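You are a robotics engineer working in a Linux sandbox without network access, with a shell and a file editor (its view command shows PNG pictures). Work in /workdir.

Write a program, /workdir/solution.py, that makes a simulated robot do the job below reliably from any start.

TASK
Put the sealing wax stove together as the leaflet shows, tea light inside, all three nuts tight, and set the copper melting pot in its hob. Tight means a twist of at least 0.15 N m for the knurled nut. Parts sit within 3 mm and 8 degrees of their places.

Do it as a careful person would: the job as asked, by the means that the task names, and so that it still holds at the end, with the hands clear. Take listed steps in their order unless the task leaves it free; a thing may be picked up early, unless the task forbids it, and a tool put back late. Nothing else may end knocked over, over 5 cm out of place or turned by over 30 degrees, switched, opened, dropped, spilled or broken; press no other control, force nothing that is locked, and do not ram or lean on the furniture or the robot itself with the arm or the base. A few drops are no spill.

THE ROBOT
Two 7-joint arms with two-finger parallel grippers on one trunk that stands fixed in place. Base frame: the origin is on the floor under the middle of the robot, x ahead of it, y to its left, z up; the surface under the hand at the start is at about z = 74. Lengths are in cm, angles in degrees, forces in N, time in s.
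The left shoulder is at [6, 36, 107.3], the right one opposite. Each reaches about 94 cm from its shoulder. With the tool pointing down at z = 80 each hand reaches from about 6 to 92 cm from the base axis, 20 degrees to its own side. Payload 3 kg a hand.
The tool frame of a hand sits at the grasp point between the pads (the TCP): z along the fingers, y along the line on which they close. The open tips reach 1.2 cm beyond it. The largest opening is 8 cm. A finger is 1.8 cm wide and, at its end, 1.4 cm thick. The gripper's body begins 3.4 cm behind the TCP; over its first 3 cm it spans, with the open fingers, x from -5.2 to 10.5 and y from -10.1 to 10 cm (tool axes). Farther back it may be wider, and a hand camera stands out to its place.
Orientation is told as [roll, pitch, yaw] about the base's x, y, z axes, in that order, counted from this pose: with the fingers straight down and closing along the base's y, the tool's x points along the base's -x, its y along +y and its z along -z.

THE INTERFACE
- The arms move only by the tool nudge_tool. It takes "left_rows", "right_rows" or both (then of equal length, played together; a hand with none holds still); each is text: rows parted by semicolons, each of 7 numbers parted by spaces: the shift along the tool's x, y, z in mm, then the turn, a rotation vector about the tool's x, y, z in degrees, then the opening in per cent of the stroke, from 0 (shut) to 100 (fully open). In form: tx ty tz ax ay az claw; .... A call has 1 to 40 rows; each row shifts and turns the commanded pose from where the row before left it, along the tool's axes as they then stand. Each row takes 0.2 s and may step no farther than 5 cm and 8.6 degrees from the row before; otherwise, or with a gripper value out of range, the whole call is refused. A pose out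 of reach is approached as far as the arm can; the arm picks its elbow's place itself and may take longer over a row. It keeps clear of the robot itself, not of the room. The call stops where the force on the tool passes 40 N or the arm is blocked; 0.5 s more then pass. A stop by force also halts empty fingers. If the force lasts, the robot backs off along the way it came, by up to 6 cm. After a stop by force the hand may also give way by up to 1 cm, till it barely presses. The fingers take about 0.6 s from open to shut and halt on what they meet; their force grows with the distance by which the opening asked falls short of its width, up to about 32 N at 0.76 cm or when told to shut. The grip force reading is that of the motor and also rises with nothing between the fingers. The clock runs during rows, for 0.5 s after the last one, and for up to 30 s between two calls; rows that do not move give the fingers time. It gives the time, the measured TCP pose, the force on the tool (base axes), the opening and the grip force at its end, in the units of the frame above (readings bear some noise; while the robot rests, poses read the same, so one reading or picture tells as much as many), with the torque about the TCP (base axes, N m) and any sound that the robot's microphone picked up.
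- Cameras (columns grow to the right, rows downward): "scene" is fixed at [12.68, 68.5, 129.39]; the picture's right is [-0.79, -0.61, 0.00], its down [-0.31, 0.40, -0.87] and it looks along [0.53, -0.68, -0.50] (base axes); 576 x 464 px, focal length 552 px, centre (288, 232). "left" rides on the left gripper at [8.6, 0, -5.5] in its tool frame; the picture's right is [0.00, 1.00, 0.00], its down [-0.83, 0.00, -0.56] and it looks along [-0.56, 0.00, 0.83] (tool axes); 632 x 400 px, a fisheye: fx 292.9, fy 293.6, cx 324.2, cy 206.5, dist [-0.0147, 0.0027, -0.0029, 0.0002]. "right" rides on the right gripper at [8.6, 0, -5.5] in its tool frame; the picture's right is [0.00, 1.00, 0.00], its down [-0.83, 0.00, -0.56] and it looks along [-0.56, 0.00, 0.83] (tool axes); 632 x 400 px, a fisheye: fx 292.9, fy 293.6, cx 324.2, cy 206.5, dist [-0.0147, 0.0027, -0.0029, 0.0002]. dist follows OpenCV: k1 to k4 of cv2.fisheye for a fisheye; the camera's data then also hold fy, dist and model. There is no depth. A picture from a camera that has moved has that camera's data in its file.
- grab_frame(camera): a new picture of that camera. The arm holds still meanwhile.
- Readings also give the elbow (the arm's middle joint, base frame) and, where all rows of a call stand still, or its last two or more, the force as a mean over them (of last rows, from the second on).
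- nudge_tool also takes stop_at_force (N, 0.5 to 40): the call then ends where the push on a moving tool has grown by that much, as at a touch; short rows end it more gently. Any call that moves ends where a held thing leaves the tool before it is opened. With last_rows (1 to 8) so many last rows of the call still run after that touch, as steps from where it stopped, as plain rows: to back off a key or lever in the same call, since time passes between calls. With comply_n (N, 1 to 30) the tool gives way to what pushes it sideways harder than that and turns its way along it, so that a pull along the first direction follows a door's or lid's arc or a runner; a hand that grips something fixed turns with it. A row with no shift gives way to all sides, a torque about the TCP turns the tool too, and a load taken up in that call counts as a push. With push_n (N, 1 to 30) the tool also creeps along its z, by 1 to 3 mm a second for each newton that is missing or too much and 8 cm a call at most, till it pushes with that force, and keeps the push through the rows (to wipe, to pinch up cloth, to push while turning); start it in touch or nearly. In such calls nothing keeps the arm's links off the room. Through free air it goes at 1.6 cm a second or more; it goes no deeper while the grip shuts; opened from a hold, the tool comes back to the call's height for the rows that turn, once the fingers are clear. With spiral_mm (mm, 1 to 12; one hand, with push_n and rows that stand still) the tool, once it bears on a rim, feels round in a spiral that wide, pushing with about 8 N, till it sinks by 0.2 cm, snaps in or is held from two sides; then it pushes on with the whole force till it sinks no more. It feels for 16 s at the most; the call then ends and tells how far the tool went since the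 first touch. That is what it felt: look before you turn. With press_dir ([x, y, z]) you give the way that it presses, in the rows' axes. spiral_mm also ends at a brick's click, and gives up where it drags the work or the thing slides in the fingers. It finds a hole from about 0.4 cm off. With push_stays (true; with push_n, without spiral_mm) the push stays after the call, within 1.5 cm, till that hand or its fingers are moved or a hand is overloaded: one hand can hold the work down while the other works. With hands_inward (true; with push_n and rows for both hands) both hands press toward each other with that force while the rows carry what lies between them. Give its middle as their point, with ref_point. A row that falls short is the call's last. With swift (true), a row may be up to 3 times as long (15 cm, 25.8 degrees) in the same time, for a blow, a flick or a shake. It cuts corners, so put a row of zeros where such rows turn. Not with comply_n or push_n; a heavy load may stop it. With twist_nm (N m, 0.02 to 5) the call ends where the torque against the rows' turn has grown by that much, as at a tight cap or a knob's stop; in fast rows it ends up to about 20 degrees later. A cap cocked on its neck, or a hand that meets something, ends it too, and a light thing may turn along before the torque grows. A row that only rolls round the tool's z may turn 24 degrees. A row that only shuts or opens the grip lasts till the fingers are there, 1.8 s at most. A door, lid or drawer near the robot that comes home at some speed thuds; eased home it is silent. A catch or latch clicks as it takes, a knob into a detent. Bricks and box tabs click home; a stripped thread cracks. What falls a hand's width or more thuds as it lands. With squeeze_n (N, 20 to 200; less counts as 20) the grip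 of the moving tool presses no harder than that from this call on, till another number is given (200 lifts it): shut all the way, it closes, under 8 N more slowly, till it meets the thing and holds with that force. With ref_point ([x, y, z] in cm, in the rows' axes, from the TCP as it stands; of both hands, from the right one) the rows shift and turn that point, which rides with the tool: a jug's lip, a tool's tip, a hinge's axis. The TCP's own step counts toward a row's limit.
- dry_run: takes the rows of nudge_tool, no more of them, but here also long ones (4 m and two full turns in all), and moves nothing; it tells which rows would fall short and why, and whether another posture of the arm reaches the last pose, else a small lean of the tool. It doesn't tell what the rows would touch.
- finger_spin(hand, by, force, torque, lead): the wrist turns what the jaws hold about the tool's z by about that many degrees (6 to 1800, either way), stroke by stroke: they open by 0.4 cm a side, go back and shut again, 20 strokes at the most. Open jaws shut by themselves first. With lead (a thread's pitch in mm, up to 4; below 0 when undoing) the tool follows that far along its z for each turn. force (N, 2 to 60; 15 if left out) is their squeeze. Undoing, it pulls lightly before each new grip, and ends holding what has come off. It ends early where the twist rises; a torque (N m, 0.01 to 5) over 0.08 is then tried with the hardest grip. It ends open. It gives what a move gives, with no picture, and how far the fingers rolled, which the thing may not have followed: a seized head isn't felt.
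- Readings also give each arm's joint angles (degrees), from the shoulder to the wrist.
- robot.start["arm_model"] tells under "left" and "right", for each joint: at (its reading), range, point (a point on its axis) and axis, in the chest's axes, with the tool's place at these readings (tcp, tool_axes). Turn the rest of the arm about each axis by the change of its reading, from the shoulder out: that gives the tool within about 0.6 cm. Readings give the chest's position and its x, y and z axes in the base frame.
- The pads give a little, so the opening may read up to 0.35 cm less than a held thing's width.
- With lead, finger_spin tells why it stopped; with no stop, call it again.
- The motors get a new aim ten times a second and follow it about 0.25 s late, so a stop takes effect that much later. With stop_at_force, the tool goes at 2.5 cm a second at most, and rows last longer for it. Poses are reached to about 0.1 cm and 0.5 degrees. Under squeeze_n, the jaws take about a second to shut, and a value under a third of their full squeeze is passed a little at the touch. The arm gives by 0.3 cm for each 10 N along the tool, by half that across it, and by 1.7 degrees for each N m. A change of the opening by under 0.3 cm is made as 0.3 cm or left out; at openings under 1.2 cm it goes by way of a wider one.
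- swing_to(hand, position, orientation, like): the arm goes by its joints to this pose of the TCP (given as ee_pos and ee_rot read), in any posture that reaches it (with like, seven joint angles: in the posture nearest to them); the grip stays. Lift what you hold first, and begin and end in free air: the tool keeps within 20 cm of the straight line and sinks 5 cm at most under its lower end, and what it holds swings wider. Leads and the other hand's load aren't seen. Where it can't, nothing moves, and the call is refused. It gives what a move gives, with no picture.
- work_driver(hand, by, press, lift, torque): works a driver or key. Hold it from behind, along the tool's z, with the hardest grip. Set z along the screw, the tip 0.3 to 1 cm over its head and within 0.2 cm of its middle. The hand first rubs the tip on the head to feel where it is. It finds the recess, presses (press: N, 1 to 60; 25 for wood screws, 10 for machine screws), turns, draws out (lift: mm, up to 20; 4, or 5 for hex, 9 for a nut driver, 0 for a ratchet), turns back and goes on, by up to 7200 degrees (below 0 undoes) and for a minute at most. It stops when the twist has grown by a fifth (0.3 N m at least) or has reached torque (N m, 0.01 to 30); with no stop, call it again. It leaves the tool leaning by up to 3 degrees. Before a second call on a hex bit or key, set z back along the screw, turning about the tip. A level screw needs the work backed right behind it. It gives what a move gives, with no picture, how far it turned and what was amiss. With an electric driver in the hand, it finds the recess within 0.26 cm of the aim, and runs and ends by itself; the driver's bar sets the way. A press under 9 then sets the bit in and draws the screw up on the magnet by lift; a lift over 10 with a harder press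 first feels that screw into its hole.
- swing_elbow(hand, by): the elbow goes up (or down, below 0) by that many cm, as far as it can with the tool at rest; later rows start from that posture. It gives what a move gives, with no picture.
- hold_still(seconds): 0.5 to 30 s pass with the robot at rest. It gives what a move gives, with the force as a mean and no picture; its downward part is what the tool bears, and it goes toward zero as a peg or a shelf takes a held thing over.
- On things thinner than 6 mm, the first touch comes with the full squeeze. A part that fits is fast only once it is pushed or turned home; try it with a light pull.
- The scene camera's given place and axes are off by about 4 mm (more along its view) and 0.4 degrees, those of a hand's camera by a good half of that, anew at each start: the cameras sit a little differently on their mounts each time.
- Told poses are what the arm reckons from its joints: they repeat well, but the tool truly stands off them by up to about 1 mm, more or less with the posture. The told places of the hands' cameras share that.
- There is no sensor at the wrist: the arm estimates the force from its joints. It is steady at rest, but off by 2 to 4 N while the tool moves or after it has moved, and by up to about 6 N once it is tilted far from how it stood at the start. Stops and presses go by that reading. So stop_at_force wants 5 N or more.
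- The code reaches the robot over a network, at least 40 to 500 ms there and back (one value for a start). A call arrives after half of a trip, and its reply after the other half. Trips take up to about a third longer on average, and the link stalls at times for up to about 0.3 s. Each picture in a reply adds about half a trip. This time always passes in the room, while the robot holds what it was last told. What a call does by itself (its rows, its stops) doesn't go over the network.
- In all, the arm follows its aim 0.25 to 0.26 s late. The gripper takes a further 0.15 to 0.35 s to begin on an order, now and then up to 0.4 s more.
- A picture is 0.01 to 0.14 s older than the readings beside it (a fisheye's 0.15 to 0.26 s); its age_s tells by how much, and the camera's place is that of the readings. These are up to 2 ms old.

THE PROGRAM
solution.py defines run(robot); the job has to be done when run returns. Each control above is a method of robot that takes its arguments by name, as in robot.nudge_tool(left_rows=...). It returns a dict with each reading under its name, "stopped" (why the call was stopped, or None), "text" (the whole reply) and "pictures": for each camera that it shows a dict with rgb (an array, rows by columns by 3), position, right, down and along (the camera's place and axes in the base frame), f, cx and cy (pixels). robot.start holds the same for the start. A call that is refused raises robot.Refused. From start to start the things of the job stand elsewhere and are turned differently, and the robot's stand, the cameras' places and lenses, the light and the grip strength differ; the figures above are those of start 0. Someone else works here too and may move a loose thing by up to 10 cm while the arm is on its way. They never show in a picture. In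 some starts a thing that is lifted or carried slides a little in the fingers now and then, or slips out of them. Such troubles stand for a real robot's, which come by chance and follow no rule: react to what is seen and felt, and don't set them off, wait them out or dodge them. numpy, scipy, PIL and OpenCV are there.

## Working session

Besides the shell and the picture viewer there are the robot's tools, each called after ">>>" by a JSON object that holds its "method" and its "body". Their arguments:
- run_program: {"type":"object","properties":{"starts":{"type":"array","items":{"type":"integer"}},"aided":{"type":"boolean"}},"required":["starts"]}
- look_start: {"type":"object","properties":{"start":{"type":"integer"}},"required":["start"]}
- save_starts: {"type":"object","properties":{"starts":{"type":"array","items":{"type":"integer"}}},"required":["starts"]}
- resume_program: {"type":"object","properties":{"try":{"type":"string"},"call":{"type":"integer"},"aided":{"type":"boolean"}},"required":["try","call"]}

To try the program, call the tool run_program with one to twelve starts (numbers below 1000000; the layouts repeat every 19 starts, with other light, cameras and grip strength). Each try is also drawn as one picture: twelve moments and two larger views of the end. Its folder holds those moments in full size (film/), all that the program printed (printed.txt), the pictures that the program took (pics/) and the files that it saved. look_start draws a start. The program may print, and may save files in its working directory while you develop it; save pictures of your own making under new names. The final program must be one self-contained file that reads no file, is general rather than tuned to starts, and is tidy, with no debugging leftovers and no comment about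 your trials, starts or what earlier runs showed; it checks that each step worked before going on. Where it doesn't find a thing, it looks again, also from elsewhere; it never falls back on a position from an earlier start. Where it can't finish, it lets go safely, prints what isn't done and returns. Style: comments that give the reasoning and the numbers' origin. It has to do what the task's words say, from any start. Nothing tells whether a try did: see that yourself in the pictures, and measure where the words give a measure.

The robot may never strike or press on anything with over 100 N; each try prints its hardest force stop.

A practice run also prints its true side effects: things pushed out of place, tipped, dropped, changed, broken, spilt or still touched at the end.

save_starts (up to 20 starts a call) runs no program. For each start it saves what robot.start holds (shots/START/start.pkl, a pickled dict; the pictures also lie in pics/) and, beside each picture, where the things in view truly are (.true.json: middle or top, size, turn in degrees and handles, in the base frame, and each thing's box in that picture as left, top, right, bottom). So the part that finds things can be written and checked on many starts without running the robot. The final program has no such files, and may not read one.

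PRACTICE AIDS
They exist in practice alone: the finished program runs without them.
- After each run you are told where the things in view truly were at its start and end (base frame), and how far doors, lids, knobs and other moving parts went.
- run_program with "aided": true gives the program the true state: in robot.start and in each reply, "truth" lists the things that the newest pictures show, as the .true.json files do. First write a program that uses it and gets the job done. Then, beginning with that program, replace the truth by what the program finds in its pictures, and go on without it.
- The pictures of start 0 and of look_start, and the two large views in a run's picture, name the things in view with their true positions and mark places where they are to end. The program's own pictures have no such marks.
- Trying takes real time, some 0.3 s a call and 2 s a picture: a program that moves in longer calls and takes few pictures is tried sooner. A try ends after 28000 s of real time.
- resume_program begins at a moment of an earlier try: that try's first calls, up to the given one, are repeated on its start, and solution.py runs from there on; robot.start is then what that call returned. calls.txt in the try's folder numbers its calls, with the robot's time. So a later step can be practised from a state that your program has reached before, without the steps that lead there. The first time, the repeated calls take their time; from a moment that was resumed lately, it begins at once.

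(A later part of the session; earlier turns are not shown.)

```bash
cd /workdir && sed -n 960,1450p solution.py
```

```text
        best = max(found, key=lambda p: p.support)
        part.pos, part.axes = best.pos, best.axes

    def inspect(self, arm):
        """Looks at the stove from two sides and brings its pose up to date."""
        views = self.both_sides(arm, self.base.pos + 5 * UP, 19, 22)
        self.locate(views, (12, 8, 5, 3, 2, 2))
        return views

    def locate(self, views, reaches):
        """The hand's told height is off by up to 0.1, which a single view would take for a shift."""
        doubt = np.array([1.0, 1.0, 0.1, 1e-4, 1e-4, 0.1])
        fits = [fit(s.placed(at_height(s.pos, BOARD), about_z(s.yaw)), views, doubt, reaches) for s in self.stoves()]
        stove = max(fits, key=lambda s: s.support)
        if stove.support < 0.4:
            raise Mishap("the stove is no longer where it was seen")
        self.base = Part("base", at_height(stove.pos, BOARD), stove.axes)

    def measure(self, arm, key, seat):
        """Where a part that should be on the stove is, in the base's frame; None if it is not there."""
        local = self.base.local(seat.pos)
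        views = self.inspect(arm)
        others = dict(self.mounted)
        self.mounted.pop(key, None)
        for view in views:
            view.cover = [self.stove()]
        self.mounted = others
        guess = seat.placed(self.base.point(local), self.base.axes)
        part = fit(guess, views, np.array([0.5, 0.5, 0.5, 0.03, 0.03, 0.1]), (7, 5, 4, 3, 2, 2))
        return self.base.local(part.pos) if part.support > 0.5 and span(part.pos, guess.pos) < 0.33 else None

    # ------------------------------------------------------------ taking and putting down

    def room(self, arm, tcp, rpy, opening, obstacles):
        """The hand's least distance from things in this pose; below 0 if it cannot be there."""
        if min(arm.slack(tcp, rpy), arm.slack(at_height(tcp, TRAVEL + 1), rpy)) < 0.7:
            return -1.0
        points = hand_points(tcp, rpy, opening)
        body = points[-len(HAND_SKIN):]
        if (body[:, 2] - self.board.floor(body)).min() < 0.5:
            return -1.0
        return gap_to(points, obstacles)

    def choose_grasp(self, arm, part, pitches):
        """The roomiest, most upright grasp, or None."""
        grip, obstacles, options = GRIPS[part.kind], self.obstacles(but=part), []
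        ends = [part]
        if part.kind == "pillar" and part.tilt > 45:        # either end may become the top
            ends.append(part.placed(part.point(UP * part.height), part.axes @ np.diag([1, -1, -1])))
        for end in ends:
            for point, rpy in grasp_poses(end, pitches):
                axes = tool_axes(rpy)
                later, lean = upright_pitch(end.within(point, axes))
                tips = hand_points(point - grip.depth * axes[:, 2], rpy, grip.opening)[:-len(HAND_SKIN)]
                back = max(0.0, 0.12 - (tips[:, 2] - self.board.floor(tips)).min()) / -axes[2, 2]
                tcp = point - (grip.depth + back) * axes[:, 2]
                room = self.room(arm, tcp, rpy, grip.opening, obstacles)
                if room > 0.25 and back < 1.45 - grip.depth:
                    twist = abs(nearest(rpy[2] - bearing(tcp - arm.shoulder), 0))
                    cost = (abs(later) + 3 * lean) / 16 + abs(rpy[1]) / 48 + twist / 180 + 2 * back - 2 * min(room, 1.2)
                    options.append((cost + 0.5 * (arm.slack(tcp, rpy) < 2), Grasp(tcp, rpy), end))
        if not options:
            return None
        _, grasp, end = min(options, key=lambda option: option[0])
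        part.pos, part.axes = end.pos, end.axes
        return grasp

    def pick(self, arm, part, grasp):
        grip = GRIPS[part.kind]
        arm.claw = 100 * grip.opening / STROKE
        # Fast to where the tips still clear a pillar that may have been put in the way, then by feel.
        arm.travel(at_height(grasp.tcp, max(grasp.tcp[2] + 3, 82.0)), grasp.rpy, exact=True)
        seen = fit(part.close_up(), [arm.look()], np.array([0.3, 0.3, 0.1, 0.01, 0.01, 0.03]), (6, 4, 3, 2))
        if seen.support < 0.4 or span(seen.middle, part.middle) > 0.4:
            raise Mishap(f"the {part.kind} has been moved")
        if arm.feel(grasp.tcp, grasp.rpy, force=7) and arm.pos[2] > grasp.tcp[2] + 0.25:
            raise Mishap(f"the fingers met something on their way down to the {part.kind}")
        held = part.within(arm.pos, arm.axes)
        arm.shut(grip.squeeze)
        if abs(arm.opening - grip.width) > 0.3:
            raise Mishap(f"the fingers did not close on the {part.kind}")
        points = [held.point(about_z(third) @ grip.point) for third in (0, 120, 240)]
        held.pos[1] -= min(points, key=np.linalg.norm)[1]        # the jaws centre what they grip
        self.held, self.holder = held, arm
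        if part is not self.base:
            self.loose.remove(part)
        arm.move(arm.pos + 1.0 * UP, step=0.5)

    def still_held(self):
        """Whether the jaws stand at the width of what they took."""
        if self.held and abs(self.holder.opening - GRIPS[self.held.kind].width) > 0.3:
            self.held = self.holder = None
        return self.held is not None

    def watch(self, arm):
        """Checks that the part is still held and takes up any way that it has slid; gives the picture.

        It slides by its weight, that is downward; a pillar may also swing between the pads.
        """
        view = arm.look()
        view.cover = [self.stove()] * (self.held.kind != "base")
        part = self.held.carried(view.tcp, view.axes)
        doubt = np.array([0.04, 0.04, 0.15, 0.005, 0.06 if part.kind == "pillar" else 0.005, 0.03])
        shape = part.close_up()
        seen = max((fit(shape.placed(part.pos - drop * UP, part.axes), [view], doubt, (4, 3, 2, 2), view.axes)
                    for drop in np.arange(-0.4, 1.3, 0.2)), key=lambda p: p.support)
        if not self.still_held() or seen.support < 0.45:
            raise Mishap(f"the {part.kind} is not in the fingers as it should be")
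        if abs(seen.pos[2] - part.pos[2]) > 0.2 or seen.axes[:, 2] @ part.axes[:, 2] < np.cos(np.radians(2.5)):
            part = part.placed(seen.pos, seen.axes)
            self.held = part.within(view.tcp, view.axes)
        view.cover = [part]
        return view

    def carry(self, arm, pos, yaw):
        """Takes the held part there, no higher than the things beside its way ask for."""
        tcp, rpy = tool_for(self.held, pos, yaw)
        columns = np.array(self.obstacles(but=self.base if self.held.kind == "base" else None))
        near = (span(np.linspace(arm.pos, tcp, 20)[:, None], columns) - columns[:, 3]).min(0) < 13
        bottom = max([BOARD + 1, *columns[near, 2]]) + 1.8
        arm.travel(tcp, rpy, height=max(bottom + tcp[2] - pos[2], arm.pos[2], tcp[2]), exact=True)

    def release(self, arm, play=0.6):
        """Opens by so much a side and draws the hand straight up."""
        arm.open(arm.opening + 2 * play)
        self.held = self.holder = None
        arm.move(arm.pos + 2.5 * UP, step=0.8)

    def stand(self, arm, spots):
        """Stands the held part on the first of these spots that leaves the hand room."""
        obstacles = self.obstacles(but=self.base if self.held.kind == "base" else None)
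        opening = GRIPS[self.held.kind].opening

        def roomy(spot, yaw):
            poses = [tool_for(self.held, spot, yaw)]
            if upright_pitch(self.held)[1] > 45:        # it has to be taken again, leaning toward its top
                again = np.array([0, -24, yaw + 180 * (self.held.axes[0, 2] < 0)])
                poses += [(spot + 1.6 * UP - aside * heading(again[2]), again) for aside in (0.0, 2.0)]
            return all(self.room(arm, *pose, opening, obstacles) > 0.6 for pose in poses)

        yaws = arm.rpy[2] + np.array(sorted(range(-180, 180, 15), key=abs))
        spot, yaw = next(((s, y) for s in spots for y in yaws if roomy(s, y)), (None, None))
        if spot is None:
            raise Mishap(f"there is no free place for the {self.held.kind}")
        self.carry(arm, spot + 2.0 * UP, yaw)
        with suppress(Mishap):          # however it sits in the fingers, it has to go down, by feel
            self.watch(arm)
            arm.move(*tool_for(self.held, spot + 1.0 * UP, yaw), step=1.0)
        if not self.still_held():
            raise Mishap("the part is no longer in the fingers")
        arm.feel(*tool_for(self.held, spot - 0.3 * UP, yaw), step=0.2)
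        part = self.held.carried(arm.pos, arm.axes)
        part = part.placed(part.pos + (spot[2] - part.foot[2]) * UP, part.axes if part.tilt > 45 else about_z(part.yaw))
        self.release(arm)
        if part.kind == "base":
            self.base = part
        else:
            self.loose.append(part)

    def free_spots(self, arm, part):
        """Places on the board where the part is easy to take again, the nearest first."""
        if part.kind == "plate":
            return [self.board.point(*RACK) + RACK_HEIGHT * UP]
        spots = self.board.point(*np.mgrid[-13:10, -35:36].reshape(2, -1).astype(float))
        columns = np.array(self.obstacles(but=part))
        free = (span(spots[:, None], columns) - columns[:, 3]).min(1) > part.radius + 2.5
        free &= (self.board.inset(spots) > part.radius + 1.2) & (span(spots, arm.shoulder) < 76)
        free &= span(spots, self.site) > part.radius + 12.5
        return spots[free][np.argsort(span(spots[free], part.middle))]

    def shift(self, part):
        """Moves a part that lies askew, far off or in the way to a better place."""
        for arm in sorted(self.arms, key=lambda a: span(part.middle, a.shoulder)):
            grasp = self.choose_grasp(arm, part, ANY_PITCH)
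            if grasp:
                spots = self.free_spots(arm, part)
                self.pick(self.use(arm), part, grasp)
                return self.stand(arm, spots)
        raise Mishap(f"the {part.kind} cannot be gripped where it lies")

    def take(self, kind):
        """Ends with a part of this kind in a hand, gripped as the stove needs it."""
        for _ in range(5):
            parts = [p for p in self.loose if p.kind == kind]
            if not parts:
                raise Mishap(f"no {kind} is to be seen")
            part = min(parts, key=lambda p: span(p.pos, self.base.pos))
            arm = self.best_arm(part.middle)
            self.examine(arm, part)
            grasp = self.choose_grasp(arm, part, GRIPS[kind].pitches) if part.tilt < 8 else None
            if grasp:
                self.pick(arm, part, grasp)
                return arm
            self.shift(part)
        raise Mishap(f"the {kind} would not come to lie well")

    # ------------------------------------------------------------ the steps

    def choose_site(self):
        """Where to build: flat on the board, and with every stud in upright reach of both hands."""
        def fit_for_work(spots, overhang, reach):
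            plate = self.board.point(*RACK)
            near = np.max([span(spots, arm.shoulder) for arm in self.arms], 0) < reach
            return near & (self.board.inset(spots) > 6.6 - overhang) & (span(spots, plate) > 13.5)

        chosen_before = self.site is not None and span(self.site, self.base.pos) < 1.5
        if chosen_before or (self.base.tilt < 1.5 and fit_for_work(self.base.pos, 0.7, 74.0)):
            return self.base.pos
        spots = self.board.point(*np.mgrid[-8:8:0.5, -30:30:0.5].reshape(2, -1))
        spots = spots[fit_for_work(spots, 0.0, 74.5)]
        if not len(spots):
            raise Mishap("there is no place to build that both hands reach")
        cost = np.max([span(spots, arm.shoulder) for arm in self.arms], 0) / 5
        for part in self.loose:
            gap = span(spots, part.middle) - part.radius
            cost += (gap < 8.5) * (20 if part.kind == "plate" else 2) + ramp(gap, 12, 8.5)
        return spots[cost.argmin()]

    def set_base(self):
        """Clears the site and stands the base on it. Parts that lie askew are stood up while there is room."""
        def troubles(part):
            return part.tilt > 8 or span(part.middle, self.site) - part.radius < 8.5 - 1.5 * (part.kind == "plate")

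        self.site = self.choose_site()
        for part in list(filter(troubles, self.loose)):
            self.examine(self.best_arm(part.middle), part)
            if troubles(part):
                self.shift(part)
        if span(self.site, self.base.pos) > 0.5:
            arm = self.best_arm(self.base.pos)
            self.examine(arm, self.base)
            grasp = self.choose_grasp(arm, self.base, (0, -8, -16, -24))
            if grasp is None:
                raise Mishap("the base cannot be gripped where it stands")
            self.pick(arm, self.base, grasp)
            self.stand(arm, [self.site])
            self.calibrate()

    def placing_yaw(self, arm, kind, seat):
        """The tool's yaw for seating the held part."""
        if kind == "plate":             # its holes over the studs
            yaws = seat.yaw - self.held.carried(LEVEL, righted(self.held)).yaw + np.arange(0, 360, 120)
        elif kind == "tea light":       # the camera's stalk over one stud, the body between the others
            yaws = seat.yaw + np.arange(60, 360, 120)
        elif kind == "pot":             # each finger 30 degrees from the nearest nut
            yaws = seat.yaw + np.arange(0, 360, 60)
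        else:
            yaws = np.arange(0, 360, 15)
        obstacles = self.obstacles()
        if kind == "plate":
            obstacles = [c for c in obstacles if span(np.array(c), seat.pos) > 5]
        elif COUNT[kind] == 3:
            obstacles = [c for c in obstacles if span(np.array(c), seat.pos) > 0.5]

        def cost(yaw):
            room = self.room(arm, *tool_for(self.held, seat.pos, yaw), arm.opening + 0.6, obstacles)
            return abs(nearest(yaw - bearing(seat.pos - arm.shoulder), 0)) / 180 - 4 * min(room, 0.4)
        return min(yaws, key=cost)

    def lower_onto(self, arm, kind, stud):
        """Brings the held part over its place and lowers it by feel; tells whether it went home."""
        seat = self.seat(kind, stud)
        self.unsure = kind, stud
        self.carry(arm, at_height(seat.pos, CARRY), self.placing_yaw(arm, kind, seat))
        # Seen from here, the stove's place shares the arm's own error with the held part's.
        self.locate([self.watch(arm)], (9, 7, 5, 3, 2, 2))
        seat = self.seat(kind, stud)
        yaw = self.placing_yaw(arm, kind, seat)
        entry = BOARD + ENTRY[kind]
        # The holes have 0.8 mm of play and the studs a point, so steps of 1.5 mm leave no gap.
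        for hop in [LEVEL, *(0.15 * heading(yaw + np.array([0, 180, 90, 270])))]:
            start = CARRY if kind == "tea light" else entry + 0.6      # the hand must clear the studs
            arm.move(*tool_for(self.held, at_height(seat.pos + hop, start), yaw), step=1.0, exact=True)
            for force, short in ((6, 0.15), (9, 0.27)):
                met = arm.feel(*tool_for(self.held, seat.pos + hop - 0.25 * UP, yaw), step=0.3, force=force)
                if met:
                    self.watch(arm)
                bottom = self.held.carried(arm.pos, arm.axes).pos[2]
                if bottom < seat.pos[2] + short:
                    return True
                if abs(bottom - entry) < 0.5:
                    break               # it bears on the rim or the stud's tip
            arm.move(*tool_for(self.held, at_height(seat.pos + hop, max(start, bottom + 0.5)), yaw), step=1.0)
        self.unsure = None
        return False

    def is_seated(self, arm, kind, stud):
        seat = self.seat(kind, stud)
        local = self.base.local(seat.pos)
        place = self.measure(arm, (kind, stud), seat)
        if place is None or abs(place[2] - local[2]) > 0.35:
            return False
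        self.mounted[kind, stud], self.unsure = local, None
        return True

    def mount(self, kind, stud):
        if self.unsure and self.is_seated(self.best_arm(self.base.pos), kind, stud):
            return
        arm = self.take(kind)
        if not any(self.lower_onto(arm, kind, stud) for _ in range(3)):
            raise Mishap(f"the {kind} would not go into its place")
        self.release(arm, 0.25 if kind == "pot" else 0.55)
        if not self.is_seated(arm, kind, stud):
            raise Mishap(f"the {kind} does not sit in its place")

    # ------------------------------------------------------------ the nuts

    def nut_tcp(self, stud):
        """The fingertips are 0.4 over the plate, so the pads cover the knurl all the way down."""
        return self.base.point(STUDS[stud] + UP * (HOB + 1.6))

    def around_nut(self, arm, stud, yaw):
        """Brings the open fingers down round a nut."""
        tcp, rpy = self.nut_tcp(stud), np.array([0.0, 0.0, yaw])
        arm.claw = 100 * AROUND_NUT / STROKE
        arm.travel(tcp + 2.5 * UP, rpy, exact=True)
        if arm.feel(tcp, rpy, force=7) and arm.pos[2] > tcp[2] + 0.3:
            raise Mishap("the fingers met something on their way down to the nut")

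    def stroke(self, arm, stud, start, end, squeeze):
        """Takes a new grip on the nut and turns from one yaw to another; gives the twist at the end.

        The arm's torque reading drifts as it moves, but not as the fingers open, so the step in
        it is the twist.
        """
        if abs(arm.rpy[2] - start) > 3:
            arm.roll(arm.rpy[2] - start)
        if np.linalg.norm(arm.pos - self.nut_tcp(stud)) > 0.15 or np.abs(arm.rpy[:2]).max() > 1:
            arm.move(self.nut_tcp(stud), (0, 0, start))
        arm.shut(squeeze)
        if abs(arm.opening - GRIPS["nut"].width) > 0.3:
            raise Mishap("the fingers did not close on the nut")
        if arm.roll(start - end):
            raise Mishap("the hand met something while it turned the nut")
        twist = arm.reading("torque")[2]
        arm.open(AROUND_NUT)
        return twist - arm.reading("torque")[2]

    def run_down(self, stud):
        """Turns a nut till it is over a turn from the plate. If it bit, it would spin the stove along."""
        key = "nut", stud
        arm = min(self.arms, key=lambda a: span(a.pos, self.base.pos))      # it saw the stove last
        if arm.slack(self.nut_tcp(stud), LEVEL) < 0.7:
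            arm = self.best_arm(self.nut_tcp(stud))
        turns = (self.mounted[key][2] - HOB) / PITCH - 1.2
        if turns > 0.2:
            strokes = int(turns * 360 / 260) + 1
            sweep = turns * 360 / strokes
            start = arm.mid_yaw(self.nut_tcp(stud)) + sweep / 2
            self.around_nut(self.use(arm), stud, start)
            for _ in range(strokes):
                self.mounted[key] = self.mounted[key] - UP * PITCH * sweep / 360
                self.stroke(arm, stud, start, start - sweep, 26)
        if self.measure(arm, key, Part("nut", self.base.point(self.mounted[key]))) is None:
            raise Mishap("the nut is not to be seen on its stud")

    def plan_hold(self, stud):
        """Which hand turns the nut and through which yaws, and how the other holds the stove.

        The holding hand leans far away from the turning one, camera outward, and presses on
        another nut with the edge of its shut fingertips. There a pillar bears the push; anywhere
        else it would tip the loose plate against the turning nut and jam it.
        """
        tcp, plans = self.nut_tcp(stud), []
        for other in {0, 1, 2} - {stud}:
            spot = self.base.point(self.mounted["nut", other] + UP * 1.4)
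            obstacles = [c for c in self.obstacles() if span(np.array(c), spot) > 0.5]
            for worker, helper in (self.arms, self.arms[::-1]):
                if worker.slack(tcp, LEVEL) < 0.7:
                    continue
                yaws = worker.mid_yaw(tcp) + np.arange(-130, 131, 10)
                for outward in helper.sign * np.arange(50, 151, 10):
                    aside = abs(nearest(outward - bearing(spot - tcp), 0))
                    for pitch in (-62, -52) if aside < 50 else ():
                        rpy = np.array([0.0, pitch, outward + 180])
                        press = spot - tool_axes(rpy) @ (0.9, 0, 1.2)
                        if self.room(helper, press, rpy, 0.0, obstacles) < 0.6:
                            continue
                        free = hand_gaps(hand_points(press, rpy, 0.0), tcp, yaws) > 1.0
                        runs = np.split(np.arange(len(yaws)), np.flatnonzero(np.diff(free)) + 1)
                        for low, high in (yaws[r[[0, -1]]] for r in runs if free[r[0]] and len(r) > 4):
                            merit = min(high - low, 90) + 5 * min(worker.slack(tcp, LEVEL), 4)
                            merit -= aside / 3 + abs(abs(outward) - 105) / 2
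                            plans.append((merit, Hold(worker, low, high, helper, press, rpy)))
        if not plans:
            raise Mishap("the stove cannot be held where it stands")
        return max(plans, key=lambda plan: plan[0])[1]

    def turn_tight(self, stud, hold):
        """Turns on till the pads slip on the knurl and two strokes have shown enough twist.

        The twist rises to about 0.3 N m as the pads ride up one of the knurl's twelve ridges and
        falls to nothing behind it, so the strokes end at different angles till one ends on a rise.
        """
        firm, start, end = 0, hold.high, hold.low
        for _ in range(40):
            if abs(hold.helper.pos[2] - hold.press[2]) > 0.7:
                raise Mishap("the holding hand does not rest on its nut")
            if self.stroke(hold.worker, stud, start, end, 200) > TIGHT:
                firm, start = firm + 1, min(hold.high, end + 30)
            else:
                start, end = hold.high, hold.low + (end - hold.low + 7.5) % 30
            if firm == 2:
                return
        raise Mishap("the nut does not come tight")

    def tighten(self, stud):
        self.inspect(self.use(self.plan_hold(stud).worker))
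        hold = self.plan_hold(stud)
        worker, helper, press, rpy = hold.worker, self.use(hold.helper), hold.press, hold.rpy
        # The holding hand leans only once it is over the stove, which keeps its elbow off the wall.
        way = [(at_height(press, 95.0), rpy * UP), (press + 7 * UP, rpy)]
        helper.raise_elbow()
        helper.claw = 0.0
        helper.move(press + 1.2 * UP, rpy, via=way, exact=True)
        try:
            helper.feel(press - 0.6 * UP, rpy, step=0.2)
            helper.send(helper.rest(3), push_n=12, push_stays=True, press_dir=(helper.axes.T @ -UP).round(3).tolist())
            self.around_nut(worker, stud, (hold.low + hold.high) / 2)
            self.turn_tight(stud, hold)
            self.mounted["nut", stud] = STUDS[stud] + UP * HOB
        finally:
            worker.open(AROUND_NUT)
            worker.travel(worker.home, LEVEL)
            helper.move(helper.pos + 1.5 * UP, step=0.5)
            helper.move(helper.home, LEVEL, via=way[::-1])

    # ------------------------------------------------------------ the whole

    def raise_hands(self):
        self.still_held()
        for arm in self.arms:
            if arm.pos[2] < TRAVEL - 1:
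                if arm is not self.holder and arm.claw == 0 and arm.opening > 0.3:
                    arm.open(arm.opening + 1.0)
                arm.move(at_height(arm.pos, TRAVEL), step=1.5)

    def put_down(self):
        if self.still_held():
            arm, part = self.use(self.holder), self.held.carried(self.holder.pos, self.holder.axes)
            self.stand(arm, [self.site] if part.kind == "base" else self.free_spots(arm, part))
            self.unsure = None

    def recover(self, aside):
        """Looks at everything anew and empties the hands."""
        self.raise_hands()
        if self.held and self.held.kind == "base":
            self.put_down()
        self.survey(aside)
        self.put_down()
        if self.site is not None and len(self.mounted) < 2 and not self.unsure:
            self.set_base()             # till it has pillars, a base that was moved can be fetched back

    def attempt(self, name, step, *details):
        """Does a step. After a mishap it looks round and tries again, from ever other viewpoints."""
        for count, aside in enumerate((0, 0, 1, -1, 0.5, 0)):
            try:
                if count or self.site is None:
                    self.recover(aside)
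                return step(*details)
            except Mishap as mishap:
                print(f"{name}: {mishap}")
        raise GiveUp(name)

    def steps(self):
        """The leaflet's order."""
        steps = [("base", self.set_base), ("tea light", self.mount, "tea light", 0)]
        steps += [(f"pillar {k + 1}", self.mount, "pillar", k) for k in range(3)]
        steps += [("hob plate", self.mount, "plate", 0)]
        for k in range(3):
            steps += [(f"nut {k + 1}", self.mount, "nut", k), (f"running down nut {k + 1}", self.run_down, k)]
        steps += [(f"tightening nut {k + 1}", self.tighten, k) for k in range(3)]
        return steps + [("melting pot", self.mount, "pot", 0)]


def run(robot):
    job = Job(robot)
    steps = job.steps()
    try:
        while steps:
            job.attempt(*steps[0])
            steps.pop(0)
    except GiveUp:
        pass
    try:
        job.raise_hands()
        job.put_down()
        job.use(None)
    except Mishap as mishap:
        print(f"taking the hands away: {mishap}")
    print("Not done: " + ", ".join(step[0] for step in steps) if steps else "The stove is built.")
```

>>> {"method": "run_program", "body": {"starts": [57,58,59,60,61,62,63,64,65,66,67,68]}}

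```text
start 57: the program ran to its end; ended at 1405 s after 676 calls; force stops 0; side effects: none; picture: runs/025_start57/film.png
truly, at the start (base frame, cm): stove base middle [72.6, 2.4, 79.0], turned 97.0 degrees; tea light middle [55.0, -32.3, 75.5], turned -132.0 degrees; brass pillar middle [76.3, 22.8, 77.2], turned -6.0 degrees; brass pillar middle [61.6, 5.4, 77.2], turned 179.0 degrees; brass pillar middle [57.6, 37.5, 77.2], turned -109.0 degrees; hob plate middle [63.1, 19.1, 76.5], turned -89.0 degrees; copper melting pot middle [59.7, -17.8, 76.2], turned -150.0 degrees; knurled nut middle [67.6, -10.2, 75.6], turned -79.0 degrees; knurled nut middle [61.0, -30.1, 75.6], turned -116.0 degrees; knurled nut middle [75.3, -28.0, 75.6], turned -55.0 degrees; stove work board middle [69.5, 1.2, 75.1], turned -89.0 degrees
truly, at the end (base frame, cm): stove base middle [70.6, 0.4, 79.0], turned 91.0 degrees; tea light middle [70.6, 0.3, 77.4], turned 104.0 degrees; brass pillar middle [66.0, 0.4, 79.4], turned -25.0 degrees; brass pillar middle [72.8, 4.3, 79.4], turned 168.0 degrees; brass pillar middle [73.0, -3.6, 79.4], turned -148.0 degrees; hob plate middle [70.5, 0.4, 81.9], turned -150.0 degrees; copper melting pot middle [70.5, 0.3, 82.5], turned -164.0 degrees; knurled nut middle [72.8, 4.4, 82.8], turned -162.0 degrees; knurled nut middle [72.9, -3.6, 82.8], turned -122.0 degrees; knurled nut middle [66.0, 0.3, 82.8], turned -60.0 degrees
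The stove is built.

start 58: the program ran to its end; ended at 1517 s after 898 calls; force stops 0; side effects: none; picture: runs/025_start58/film.png
truly, at the start (base frame, cm): stove base middle [82.7, 0.0, 79.0], turned 61.0 degrees; tea light middle [66.5, -19.4, 75.7], turned -94.0 degrees; brass pillar middle [79.8, 28.4, 77.2], turned 77.0 degrees; brass pillar middle [84.0, 25.5, 77.2], turned -50.0 degrees; brass pillar middle [79.8, 13.7, 77.2], turned -103.0 degrees; hob plate middle [69.5, 22.8, 76.5], turned -94.0 degrees; copper melting pot middle [78.9, -19.0, 76.2], turned -101.0 degrees; knurled nut middle [67.0, -2.6, 75.6], turned 128.0 degrees; knurled nut middle [59.8, -28.0, 75.6], turned 150.0 degrees; knurled nut middle [67.4, -11.9, 75.6], turned -154.0 degrees; stove work board middle [74.3, 4.5, 75.1], turned -94.0 degrees
truly, at the end (base frame, cm): stove base middle [66.4, 1.4, 79.0], turned 54.0 degrees; tea light middle [66.4, 1.5, 77.4], turned -24.0 degrees; brass pillar middle [65.9, -3.1, 79.4], turned 29.0 degrees; brass pillar middle [62.8, 4.1, 79.4], turned -71.0 degrees; brass pillar middle [70.6, 3.4, 79.4], turned -124.0 degrees; hob plate middle [66.4, 1.5, 81.9], turned -66.0 degrees; copper melting pot middle [66.4, 1.5, 82.5], turned -32.0 degrees; knurled nut middle [66.0, -3.1, 82.8], turned -158.0 degrees; knurled nut middle [62.7, 4.2, 82.8], turned 140.0 degrees; knurled nut middle [70.7, 3.3, 82.8], turned 144.0 degrees
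base: the part slipped out of the fingers
nut 2: the part slipped out of the fingers
nut 2: the hand met something on its way
nut 2: the hand met something on its way
nut 2: the hand met something on its way
The stove is built.

start 59: the program ran to its end; ended at 1121 s after 583 calls; force stops 0; side effects: none; picture: runs/025_start59/film.png
truly, at the start (base frame, cm): stove base middle [65.5, 5.6, 79.0], turned 50.0 degrees; tea light middle [71.7, -30.3, 75.7], turned 9.0 degrees; brass pillar middle [57.6, 30.2, 76.3], turned -99.0 degrees; brass pillar middle [81.6, 5.7, 77.2], turned -96.0 degrees; brass pillar middle [68.1, 40.2, 77.2], turned 103.0 degrees; hob plate middle [68.0, 22.0, 76.5], turned -90.0 degrees; copper melting pot middle [78.0, -16.7, 76.2], turned 76.0 degrees; knurled nut middle [82.6, -10.3, 75.6], turned -81.0 degrees; knurled nut middle [81.0, -22.7, 75.6], turned -136.0 degrees; knurled nut middle [67.4, -17.3, 75.6], turned -147.0 degrees; stove work board middle [74.0, 4.0, 75.1], turned -90.0 degrees
truly, at the end (base frame, cm): stove base middle [65.5, 5.5, 79.0], turned 47.0 degrees; tea light middle [65.4, 5.5, 77.4], turned 86.0 degrees; brass pillar middle [62.1, 8.6, 79.4], turned -133.0 degrees; brass pillar middle [69.8, 6.8, 79.4], turned -101.0 degrees; brass pillar middle [64.4, 1.0, 79.4], turned 75.0 degrees; hob plate middle [65.4, 5.5, 81.9], turned -74.0 degrees; copper melting pot middle [65.5, 5.5, 82.5], turned 77.0 degrees; knurled nut middle [62.1, 8.6, 82.8], turned -88.0 degrees; knurled nut middle [64.4, 1.0, 82.8], turned -162.0 degrees; knurled nut middle [69.9, 6.8, 82.8], turned -170.0 degrees
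nut 3: the nut has been moved
The stove is built.

start 60: the program ran to its end; ended at 1068 s after 670 calls; force stops 4, the hardest at 40 N; side effects: none; picture: runs/025_start60/film.png
truly, at the start (base frame, cm): stove base middle [64.9, -9.7, 79.0], turned 78.0 degrees; tea light middle [63.2, -44.0, 75.7], turned -90.0 degrees; brass pillar middle [72.1, 11.3, 77.2], turned -115.0 degrees; brass pillar middle [59.3, 15.2, 77.2], turned -16.0 degrees; brass pillar middle [53.6, 13.1, 76.3], turned 172.0 degrees; hob plate middle [63.3, 5.4, 76.5], turned -90.0 degrees; copper melting pot middle [73.2, -47.0, 76.2], turned 96.0 degrees; knurled nut middle [64.9, -24.4, 75.6], turned -136.0 degrees; knurled nut middle [63.5, -30.8, 75.6], turned 17.0 degrees; knurled nut middle [76.8, -29.6, 75.6], turned -164.0 degrees; stove work board middle [69.4, -12.6, 75.1], turned -90.0 degrees
truly, at the end (base frame, cm): stove base middle [61.7, -11.5, 79.0], turned 76.0 degrees; brass pillar middle [64.8, -8.2, 79.4], turned -133.0 degrees; brass pillar middle [63.0, -15.9, 79.4], turned -29.0 degrees; brass pillar middle [57.2, -10.4, 79.4], turned 156.0 degrees; hob plate middle [61.7, -11.5, 81.9], turned -44.0 degrees; copper melting pot middle [73.3, -46.9, 76.2], turned 96.0 degrees; knurled nut middle [64.8, -8.2, 82.9], turned -107.0 degrees; knurled nut middle [57.2, -10.4, 83.4], turned 43.0 degrees; knurled nut middle [57.3, -24.7, 75.6], turned -163.0 degrees; stove work board middle [69.5, -12.6, 75.1], turned -90.0 degrees; blue tape gun middle [71.3, 65.7, 76.9], turned 5.0 degrees
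nut 2: the nut does not sit in its place
nut 2: the nut has been moved
nut 2: the hand met something on its way
nut 2: the hand met something on its way
nut 2: the hand met something on its way
nut 2: the hand met something on its way
Not done: nut 2, running down nut 2, nut 3, running down nut 3, tightening nut 1, tightening nut 2, tightening nut 3, melting pot

start 61: the program ran to its end; ended at 1293 s after 675 calls; force stops 0; side effects: none; picture: runs/025_start61/film.png
truly, at the start (base frame, cm): stove base middle [67.8, -5.6, 79.0], turned 38.0 degrees; tea light middle [75.2, -37.5, 75.7], turned -121.0 degrees; brass pillar middle [66.4, 28.7, 77.2], turned -155.0 degrees; brass pillar middle [78.8, 11.0, 77.2], turned -93.0 degrees; brass pillar middle [60.4, 26.5, 77.2], turned 101.0 degrees; hob plate middle [63.0, 12.0, 76.5], turned -90.0 degrees; copper melting pot middle [62.6, -41.0, 76.2], turned -63.0 degrees; knurled nut middle [79.5, -19.4, 75.6], turned -92.0 degrees; knurled nut middle [53.8, -36.3, 75.1], turned 14.0 degrees; knurled nut middle [62.1, -26.7, 75.6], turned -3.0 degrees; stove work board middle [69.0, -6.0, 75.1], turned -90.0 degrees
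truly, at the end (base frame, cm): stove base middle [61.3, -5.9, 79.0], turned 35.0 degrees; tea light middle [61.3, -5.9, 77.4], turned -55.0 degrees; brass pillar middle [59.5, -10.0, 79.4], turned 155.0 degrees; brass pillar middle [65.9, -5.5, 79.4], turned -109.0 degrees; brass pillar middle [58.7, -2.2, 79.4], turned 69.0 degrees; hob plate middle [61.3, -5.9, 81.9], turned -85.0 degrees; copper melting pot middle [61.4, -5.9, 82.5], turned -57.0 degrees; knurled nut middle [58.7, -2.2, 82.8], turned -108.0 degrees; knurled nut middle [59.4, -10.1, 82.8], turned 13.0 degrees; knurled nut middle [65.9, -5.5, 82.8], turned -17.0 degrees; stove work board middle [69.1, -5.9, 75.1], turned -90.0 degrees
nut 3: the nut has been moved
The stove is built.

start 62: the program ran to its end; ended at 1099 s after 611 calls; force stops 0; side effects: none; picture: runs/025_start62/film.png
truly, at the start (base frame, cm): stove base middle [78.1, 0.6, 79.0], turned -109.0 degrees; tea light middle [70.5, -20.9, 75.7], turned 127.0 degrees; brass pillar middle [75.4, 30.4, 77.2], turned 98.0 degrees; brass pillar middle [51.6, 32.7, 76.3], turned 39.0 degrees; brass pillar middle [61.5, -1.8, 77.2], turned 103.0 degrees; hob plate middle [63.0, 17.0, 76.5], turned -90.0 degrees; copper melting pot middle [72.9, -32.2, 76.2], turned -71.0 degrees; knurled nut middle [64.3, -11.3, 75.6], turned 110.0 degrees; knurled nut middle [60.7, -19.9, 75.6], turned 152.0 degrees; knurled nut middle [72.8, -26.3, 75.6], turned 177.0 degrees; stove work board middle [69.0, -1.0, 75.1], turned -90.0 degrees
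truly, at the end (base frame, cm): stove base middle [70.7, 0.6, 79.0], turned -117.0 degrees; tea light middle [70.7, 0.6, 77.4], turned 176.0 degrees; brass pillar middle [66.9, -2.0, 79.4], turned 67.0 degrees; brass pillar middle [74.8, -1.6, 79.4], turned -1.0 degrees; brass pillar middle [70.5, 5.1, 79.4], turned 95.0 degrees; hob plate middle [70.7, 0.5, 81.9], turned -117.0 degrees; copper melting pot middle [70.8, 0.6, 82.5], turned -39.0 degrees; knurled nut middle [70.5, 5.2, 82.8], turned 77.0 degrees; knurled nut middle [66.9, -1.9, 82.8], turned 133.0 degrees; knurled nut middle [74.8, -1.5, 82.8], turned 113.0 degrees
hob plate: the part slipped out of the fingers
The stove is built.

start 63: the program ran to its end; ended at 1224 s after 760 calls; force stops 0; side effects: none; picture: runs/025_start63/film.png
truly, at the start (base frame, cm): stove base middle [63.5, 8.4, 79.0], turned -92.0 degrees; tea light middle [68.0, -23.9, 75.7], turned -24.0 degrees; brass pillar middle [79.8, 24.1, 77.2], turned -164.0 degrees; brass pillar middle [75.2, 5.0, 77.2], turned -119.0 degrees; brass pillar middle [51.6, 5.4, 76.3], turned -150.0 degrees; hob plate middle [65.0, 26.3, 76.5], turned -92.0 degrees; copper melting pot middle [75.2, -16.5, 76.2], turned -13.0 degrees; knurled nut middle [67.2, -6.5, 75.6], turned 39.0 degrees; knurled nut middle [55.3, -17.5, 75.6], turned 52.0 degrees; knurled nut middle [58.2, -27.3, 75.6], turned 62.0 degrees; stove work board middle [70.3, 8.1, 75.1], turned -92.0 degrees
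truly, at the end (base frame, cm): stove base middle [64.1, 8.8, 79.0], turned -93.0 degrees; tea light middle [64.0, 8.8, 77.4], turned 16.0 degrees; brass pillar middle [68.6, 8.5, 79.4], turned 174.0 degrees; brass pillar middle [62.0, 12.8, 79.4], turned -104.0 degrees; brass pillar middle [61.6, 4.9, 79.4], turned -171.0 degrees; hob plate middle [64.1, 8.8, 81.9], turned -92.0 degrees; copper melting pot middle [64.2, 8.8, 82.5], turned -31.0 degrees; knurled nut middle [62.0, 12.9, 82.8], turned -1.0 degrees; knurled nut middle [61.6, 4.9, 82.8], turned 39.0 degrees; knurled nut middle [68.7, 8.6, 82.8], turned 48.0 degrees; stove work board middle [70.4, 8.1, 75.1], turned -92.0 degrees
tea light: the tea light has been moved
tightening nut 3: the hand met something on its way
The stove is built.

start 64: the program ran to its end; ended at 1002 s after 580 calls; force stops 0; side effects: none; picture: runs/025_start64/film.png
truly, at the start (base frame, cm): stove base middle [67.2, 4.0, 79.0], turned -90.0 degrees; tea light middle [59.8, -12.7, 75.7], turned 153.0 degrees; brass pillar middle [84.1, 11.9, 77.2], turned 110.0 degrees; brass pillar middle [58.6, 29.4, 76.3], turned 156.0 degrees; brass pillar middle [78.5, 32.5, 77.2], turned -105.0 degrees; hob plate middle [68.0, 22.0, 76.5], turned -90.0 degrees; copper melting pot middle [80.3, -25.2, 76.2], turned 61.0 degrees; knurled nut middle [71.0, -5.8, 75.6], turned 65.0 degrees; knurled nut middle [70.9, -27.9, 75.6], turned -168.0 degrees; knurled nut middle [82.5, -18.9, 75.6], turned 117.0 degrees; stove work board middle [74.0, 4.0, 75.1], turned -90.0 degrees
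truly, at the end (base frame, cm): stove base middle [67.4, 4.2, 79.0], turned -93.0 degrees; tea light middle [67.4, 4.2, 77.4], turned 180.0 degrees; brass pillar middle [71.9, 4.0, 79.4], turned 122.0 degrees; brass pillar middle [65.3, 8.3, 79.4], turned 124.0 degrees; brass pillar middle [64.9, 0.4, 79.4], turned -147.0 degrees; hob plate middle [67.4, 4.3, 81.9], turned -93.0 degrees; copper melting pot middle [67.5, 4.2, 82.5], turned 106.0 degrees; knurled nut middle [72.0, 4.0, 82.8], turned -39.0 degrees; knurled nut middle [64.9, 0.4, 82.8], turned -163.0 degrees; knurled nut middle [65.3, 8.3, 82.8], turned 91.0 degrees
melting pot: the pot has been moved
The stove is built.

start 65: the program ran to its end; ended at 1117 s after 597 calls; force stops 0; side effects: none; picture: runs/025_start65/film.png
truly, at the start (base frame, cm): stove base middle [76.2, -6.7, 79.0], turned 19.0 degrees; tea light middle [75.7, -30.8, 75.7], turned -28.0 degrees; brass pillar middle [53.1, 16.8, 76.3], turned -115.0 degrees; brass pillar middle [60.3, 32.8, 77.2], turned 0.0 degrees; brass pillar middle [58.8, 28.5, 77.2], turned 73.0 degrees; hob plate middle [63.0, 17.0, 76.5], turned -90.0 degrees; copper melting pot middle [56.0, -24.1, 76.2], turned 83.0 degrees; knurled nut middle [74.5, 4.7, 75.6], turned 111.0 degrees; knurled nut middle [62.2, -17.6, 75.6], turned 143.0 degrees; knurled nut middle [75.3, -23.1, 75.6], turned 12.0 degrees; stove work board middle [69.0, -1.0, 75.1], turned -90.0 degrees
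truly, at the end (base frame, cm): stove base middle [61.3, -0.9, 79.0], turned 15.0 degrees; tea light middle [61.4, -0.9, 77.4], turned 17.0 degrees; brass pillar middle [60.2, 3.5, 79.4], turned -135.0 degrees; brass pillar middle [65.8, -2.1, 79.4], turned -33.0 degrees; brass pillar middle [58.1, -4.1, 79.4], turned -5.0 degrees; hob plate middle [61.4, -0.9, 81.9], turned -106.0 degrees; copper melting pot middle [61.4, -0.9, 82.5], turned 113.0 degrees; knurled nut middle [60.2, 3.6, 82.8], turned 168.0 degrees; knurled nut middle [58.1, -4.1, 82.8], turned 99.0 degrees; knurled nut middle [65.8, -2.1, 82.8], turned -12.0 degrees
The stove is built.

start 66: the program ran to its end; ended at 1054 s after 571 calls; force stops 0; side effects: none; picture: runs/025_start66/film.png
truly, at the start (base frame, cm): stove base middle [79.3, 2.7, 79.0], turned 99.0 degrees; tea light middle [60.2, -19.5, 75.7], turned 159.0 degrees; brass pillar middle [56.3, 15.4, 76.3], turned 22.0 degrees; brass pillar middle [64.5, 7.9, 77.2], turned -157.0 degrees; brass pillar middle [83.5, 18.0, 77.2], turned 92.0 degrees; hob plate middle [69.6, 25.4, 76.5], turned -92.0 degrees; copper melting pot middle [73.1, -28.7, 76.2], turned -121.0 degrees; knurled nut middle [76.9, 15.3, 75.6], turned 26.0 degrees; knurled nut middle [64.3, -25.1, 75.6], turned 108.0 degrees; knurled nut middle [67.3, -14.1, 75.6], turned -126.0 degrees; stove work board middle [75.0, 7.2, 75.1], turned -92.0 degrees
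truly, at the end (base frame, cm): stove base middle [66.9, -1.1, 79.0], turned 93.0 degrees; tea light middle [66.9, -1.1, 77.4], turned 148.0 degrees; brass pillar middle [62.3, -1.3, 79.4], turned -2.0 degrees; brass pillar middle [68.9, 3.0, 79.4], turned -103.0 degrees; brass pillar middle [69.4, -4.9, 79.4], turned 77.0 degrees; hob plate middle [66.9, -1.1, 81.9], turned -147.0 degrees; copper melting pot middle [66.9, -1.1, 82.5], turned -58.0 degrees; knurled nut middle [62.3, -1.3, 82.8], turned -30.0 degrees; knurled nut middle [69.4, -4.9, 82.8], turned 82.0 degrees; knurled nut middle [68.9, 3.0, 82.8], turned 160.0 degrees; stove work board middle [75.0, 7.3, 75.1], turned -92.0 degrees
The stove is built.

start 67: the program ran to its end; ended at 1161 s after 647 calls; force stops 0; side effects: none; picture: runs/025_start67/film.png
truly, at the start (base frame, cm): stove base middle [56.4, -13.3, 79.0], turned -120.0 degrees; tea light middle [65.4, -42.0, 75.7], turned 45.0 degrees; brass pillar middle [71.3, 17.0, 77.2], turned -76.0 degrees; brass pillar middle [56.5, 20.7, 77.2], turned 70.0 degrees; brass pillar middle [62.9, 20.1, 77.2], turned 63.0 degrees; hob plate middle [61.6, 3.7, 76.5], turned -88.0 degrees; copper melting pot middle [59.1, -47.9, 76.2], turned 169.0 degrees; knurled nut middle [72.2, -5.4, 75.6], turned -138.0 degrees; knurled nut middle [56.7, -39.0, 75.6], turned -49.0 degrees; knurled nut middle [68.6, -49.5, 75.6], turned 25.0 degrees; stove work board middle [68.3, -14.1, 75.1], turned -88.0 degrees
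truly, at the end (base frame, cm): stove base middle [60.9, -14.5, 79.0], turned -122.0 degrees; tea light middle [61.0, -14.4, 77.4], turned 73.0 degrees; brass pillar middle [56.9, -16.6, 79.4], turned 28.0 degrees; hob plate middle [60.9, -14.5, 81.9], turned -123.0 degrees; copper melting pot middle [60.9, -14.4, 82.5], turned -148.0 degrees; knurled nut middle [61.1, -9.9, 82.8], turned -136.0 degrees; knurled nut middle [56.9, -16.6, 82.8], turned -66.0 degrees; knurled nut middle [64.8, -16.9, 82.8], turned 26.0 degrees; stove work board middle [68.4, -14.0, 75.1], turned -88.0 degrees; blue tape gun middle [71.4, 60.7, 76.9], turned 5.0 degrees
tea light: the tea light has been moved
The stove is built.

start 68: the program ran to its end; ended at 1193 s after 663 calls; force stops 0; side effects: none; picture: runs/025_start68/film.png
truly, at the start (base frame, cm): stove base middle [73.4, -3.3, 79.0], turned -85.0 degrees; tea light middle [76.6, -22.3, 75.7], turned -101.0 degrees; brass pillar middle [63.2, -7.9, 77.2], turned 25.0 degrees; brass pillar middle [72.8, 6.9, 77.2], turned 10.0 degrees; brass pillar middle [52.6, 24.1, 76.3], turned -29.0 degrees; hob plate middle [63.7, 12.5, 76.5], turned -90.0 degrees; copper melting pot middle [62.0, -28.6, 76.2], turned 103.0 degrees; knurled nut middle [71.4, -17.1, 75.6], turned -81.0 degrees; knurled nut middle [75.9, -33.4, 75.6], turned 51.0 degrees; knurled nut middle [69.4, -40.6, 75.6], turned 18.0 degrees; stove work board middle [69.6, -5.5, 75.1], turned -90.0 degrees
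truly, at the end (base frame, cm): stove base middle [61.8, -5.2, 79.0], turned -92.0 degrees; tea light middle [61.8, -5.2, 77.4], turned -58.0 degrees; brass pillar middle [66.4, -5.4, 79.4], turned 61.0 degrees; brass pillar middle [59.7, -1.2, 79.4], turned 1.0 degrees; brass pillar middle [59.3, -9.1, 79.4], turned -68.0 degrees; hob plate middle [61.8, -5.2, 81.9], turned -93.0 degrees; copper melting pot middle [61.9, -5.2, 82.5], turned 86.0 degrees; knurled nut middle [66.4, -5.4, 82.8], turned -98.0 degrees; knurled nut middle [59.7, -1.2, 82.8], turned 50.0 degrees; knurled nut middle [59.4, -9.1, 82.8], turned 21.0 degrees; stove work board middle [69.7, -5.5, 75.1], turned -90.0 degrees
nut 1: the nut has been moved
The stove is built.
```

View /workdir/runs/025_start60/film.png

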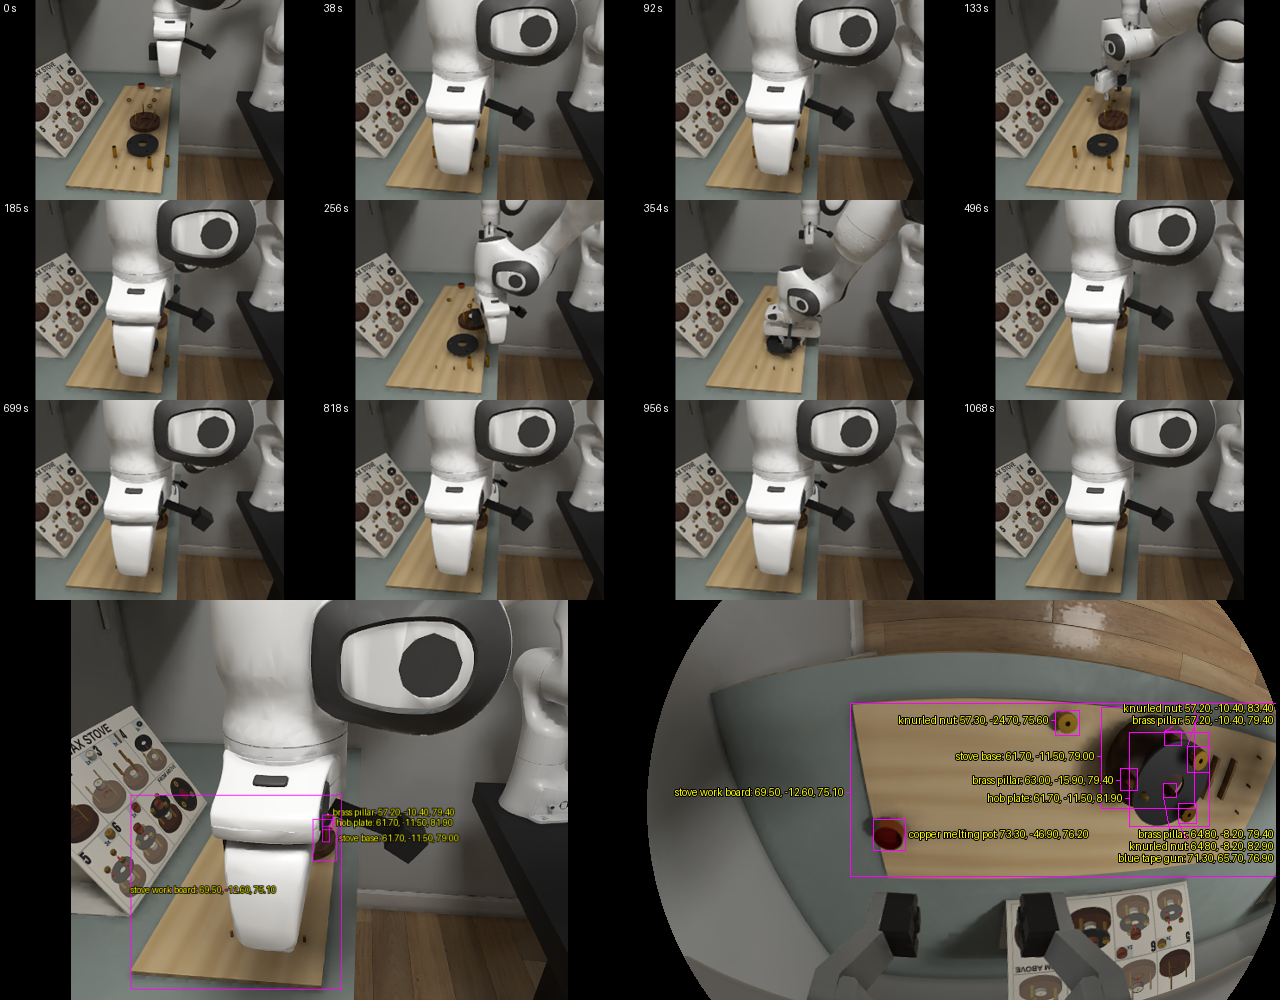

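```bash
cd /workdir; ls runs/025_start60; ls runs/025_start60/pics | wc -l; tail -n 130 runs/025_start60/calls.txt | cut -c1-260
```

```text
calls.txt
film
film.png
pics
printed.txt
solution.py
362
541 889.5 s nudge_tool
542 889.8 s grab_frame
543 891.1 s nudge_tool
544 893.6 s nudge_tool
545 894.9 s nudge_tool
546 896.9 s nudge_tool
547 899.8 s nudge_tool
548 900.0 s grab_frame
549 903.2 s nudge_tool
550 903.4 s grab_frame
551 906.5 s nudge_tool
552 907.6 s nudge_tool
553 908.7 s nudge_tool
554 908.9 s grab_frame
555 912.4 s nudge_tool
556 914.2 s nudge_tool
557 915.8 s nudge_tool
558 919.1 s nudge_tool
559 920.3 s nudge_tool
560 921.4 s nudge_tool
561 921.6 s grab_frame
562 923.1 s nudge_tool
563 924.2 s nudge_tool
564 925.4 s nudge_tool
565 926.7 s nudge_tool
566 926.9 s grab_frame
567 928.6 s nudge_tool
568 928.8 s grab_frame
569 930.1 s nudge_tool
570 931.3 s nudge_tool
571 932.4 s nudge_tool
572 933.5 s nudge_tool
573 934.9 s nudge_tool
574 935.1 s grab_frame
575 936.7 s nudge_tool
576 937.0 s grab_frame
577 938.3 s nudge_tool
578 939.4 s nudge_tool
579 940.6 s nudge_tool
580 941.7 s nudge_tool
581 943.1 s nudge_tool
582 943.4 s grab_frame
583 944.9 s nudge_tool
584 945.1 s grab_frame
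585 946.5 s nudge_tool
586 947.6 s nudge_tool
587 948.8 s nudge_tool
588 949.9 s nudge_tool
589 951.2 s nudge_tool
590 951.4 s grab_frame
591 953.0 s nudge_tool
592 953.3 s grab_frame
593 954.6 s nudge_tool
594 955.7 s nudge_tool
595 956.9 s nudge_tool
596 958.0 s nudge_tool
597 959.3 s nudge_tool
598 959.5 s grab_frame
599 961.2 s nudge_tool
600 961.4 s grab_frame
601 962.8 s nudge_tool
602 964.3 s nudge_tool
603 964.5 s grab_frame
604 966.0 s nudge_tool
605 967.5 s nudge_tool
606 969.1 s nudge_tool
607 969.3 s grab_frame
608 971.3 s nudge_tool
609 971.6 s grab_frame
610 974.0 s nudge_tool
611 974.3 s grab_frame
612 976.7 s nudge_tool
613 976.9 s grab_frame
614 988.8 s nudge_tool
615 991.4 s nudge_tool
616 992.5 s nudge_tool
617 993.6 s nudge_tool
618 993.9 s grab_frame
619 995.6 s nudge_tool
620 997.8 s nudge_tool
621 999.1 s nudge_tool
622 1001.1 s nudge_tool
623 1004.0 s nudge_tool
624 1004.2 s grab_frame
625 1007.6 s nudge_tool
626 1007.9 s grab_frame
627 1011.1 s nudge_tool
628 1011.3 s grab_frame
629 1014.8 s nudge_tool
630 1016.6 s nudge_tool
631 1018.1 s nudge_tool
632 1021.7 s nudge_tool
633 1022.8 s nudge_tool
634 1024.0 s nudge_tool
635 1024.2 s grab_frame
636 1025.7 s nudge_tool
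637 1026.9 s nudge_tool
638 1028.0 s nudge_tool
639 1029.4 s nudge_tool
640 1029.6 s grab_frame
641 1031.2 s nudge_tool
642 1031.5 s grab_frame
643 1032.8 s nudge_tool
644 1033.9 s nudge_tool
645 1035.1 s nudge_tool
646 1036.2 s nudge_tool
647 1037.6 s nudge_tool
648 1037.8 s grab_frame
649 1039.5 s nudge_tool
650 1039.7 s grab_frame
651 1041.0 s nudge_tool
652 1042.2 s nudge_tool
653 1043.3 s nudge_tool
654 1044.5 s nudge_tool
655 1045.8 s nudge_tool
656 1046.0 s grab_frame
657 1047.7 s nudge_tool
658 1047.9 s grab_frame
659 1049.2 s nudge_tool
660 1050.4 s nudge_tool
661 1051.9 s nudge_tool
662 1054.6 s nudge_tool
663 1055.8 s nudge_tool
664 1056.9 s nudge_tool
665 1057.1 s grab_frame
666 1058.9 s nudge_tool
667 1061.2 s nudge_tool
668 1063.0 s nudge_tool
669 1064.9 s nudge_tool
670 1067.8 s nudge_tool
```

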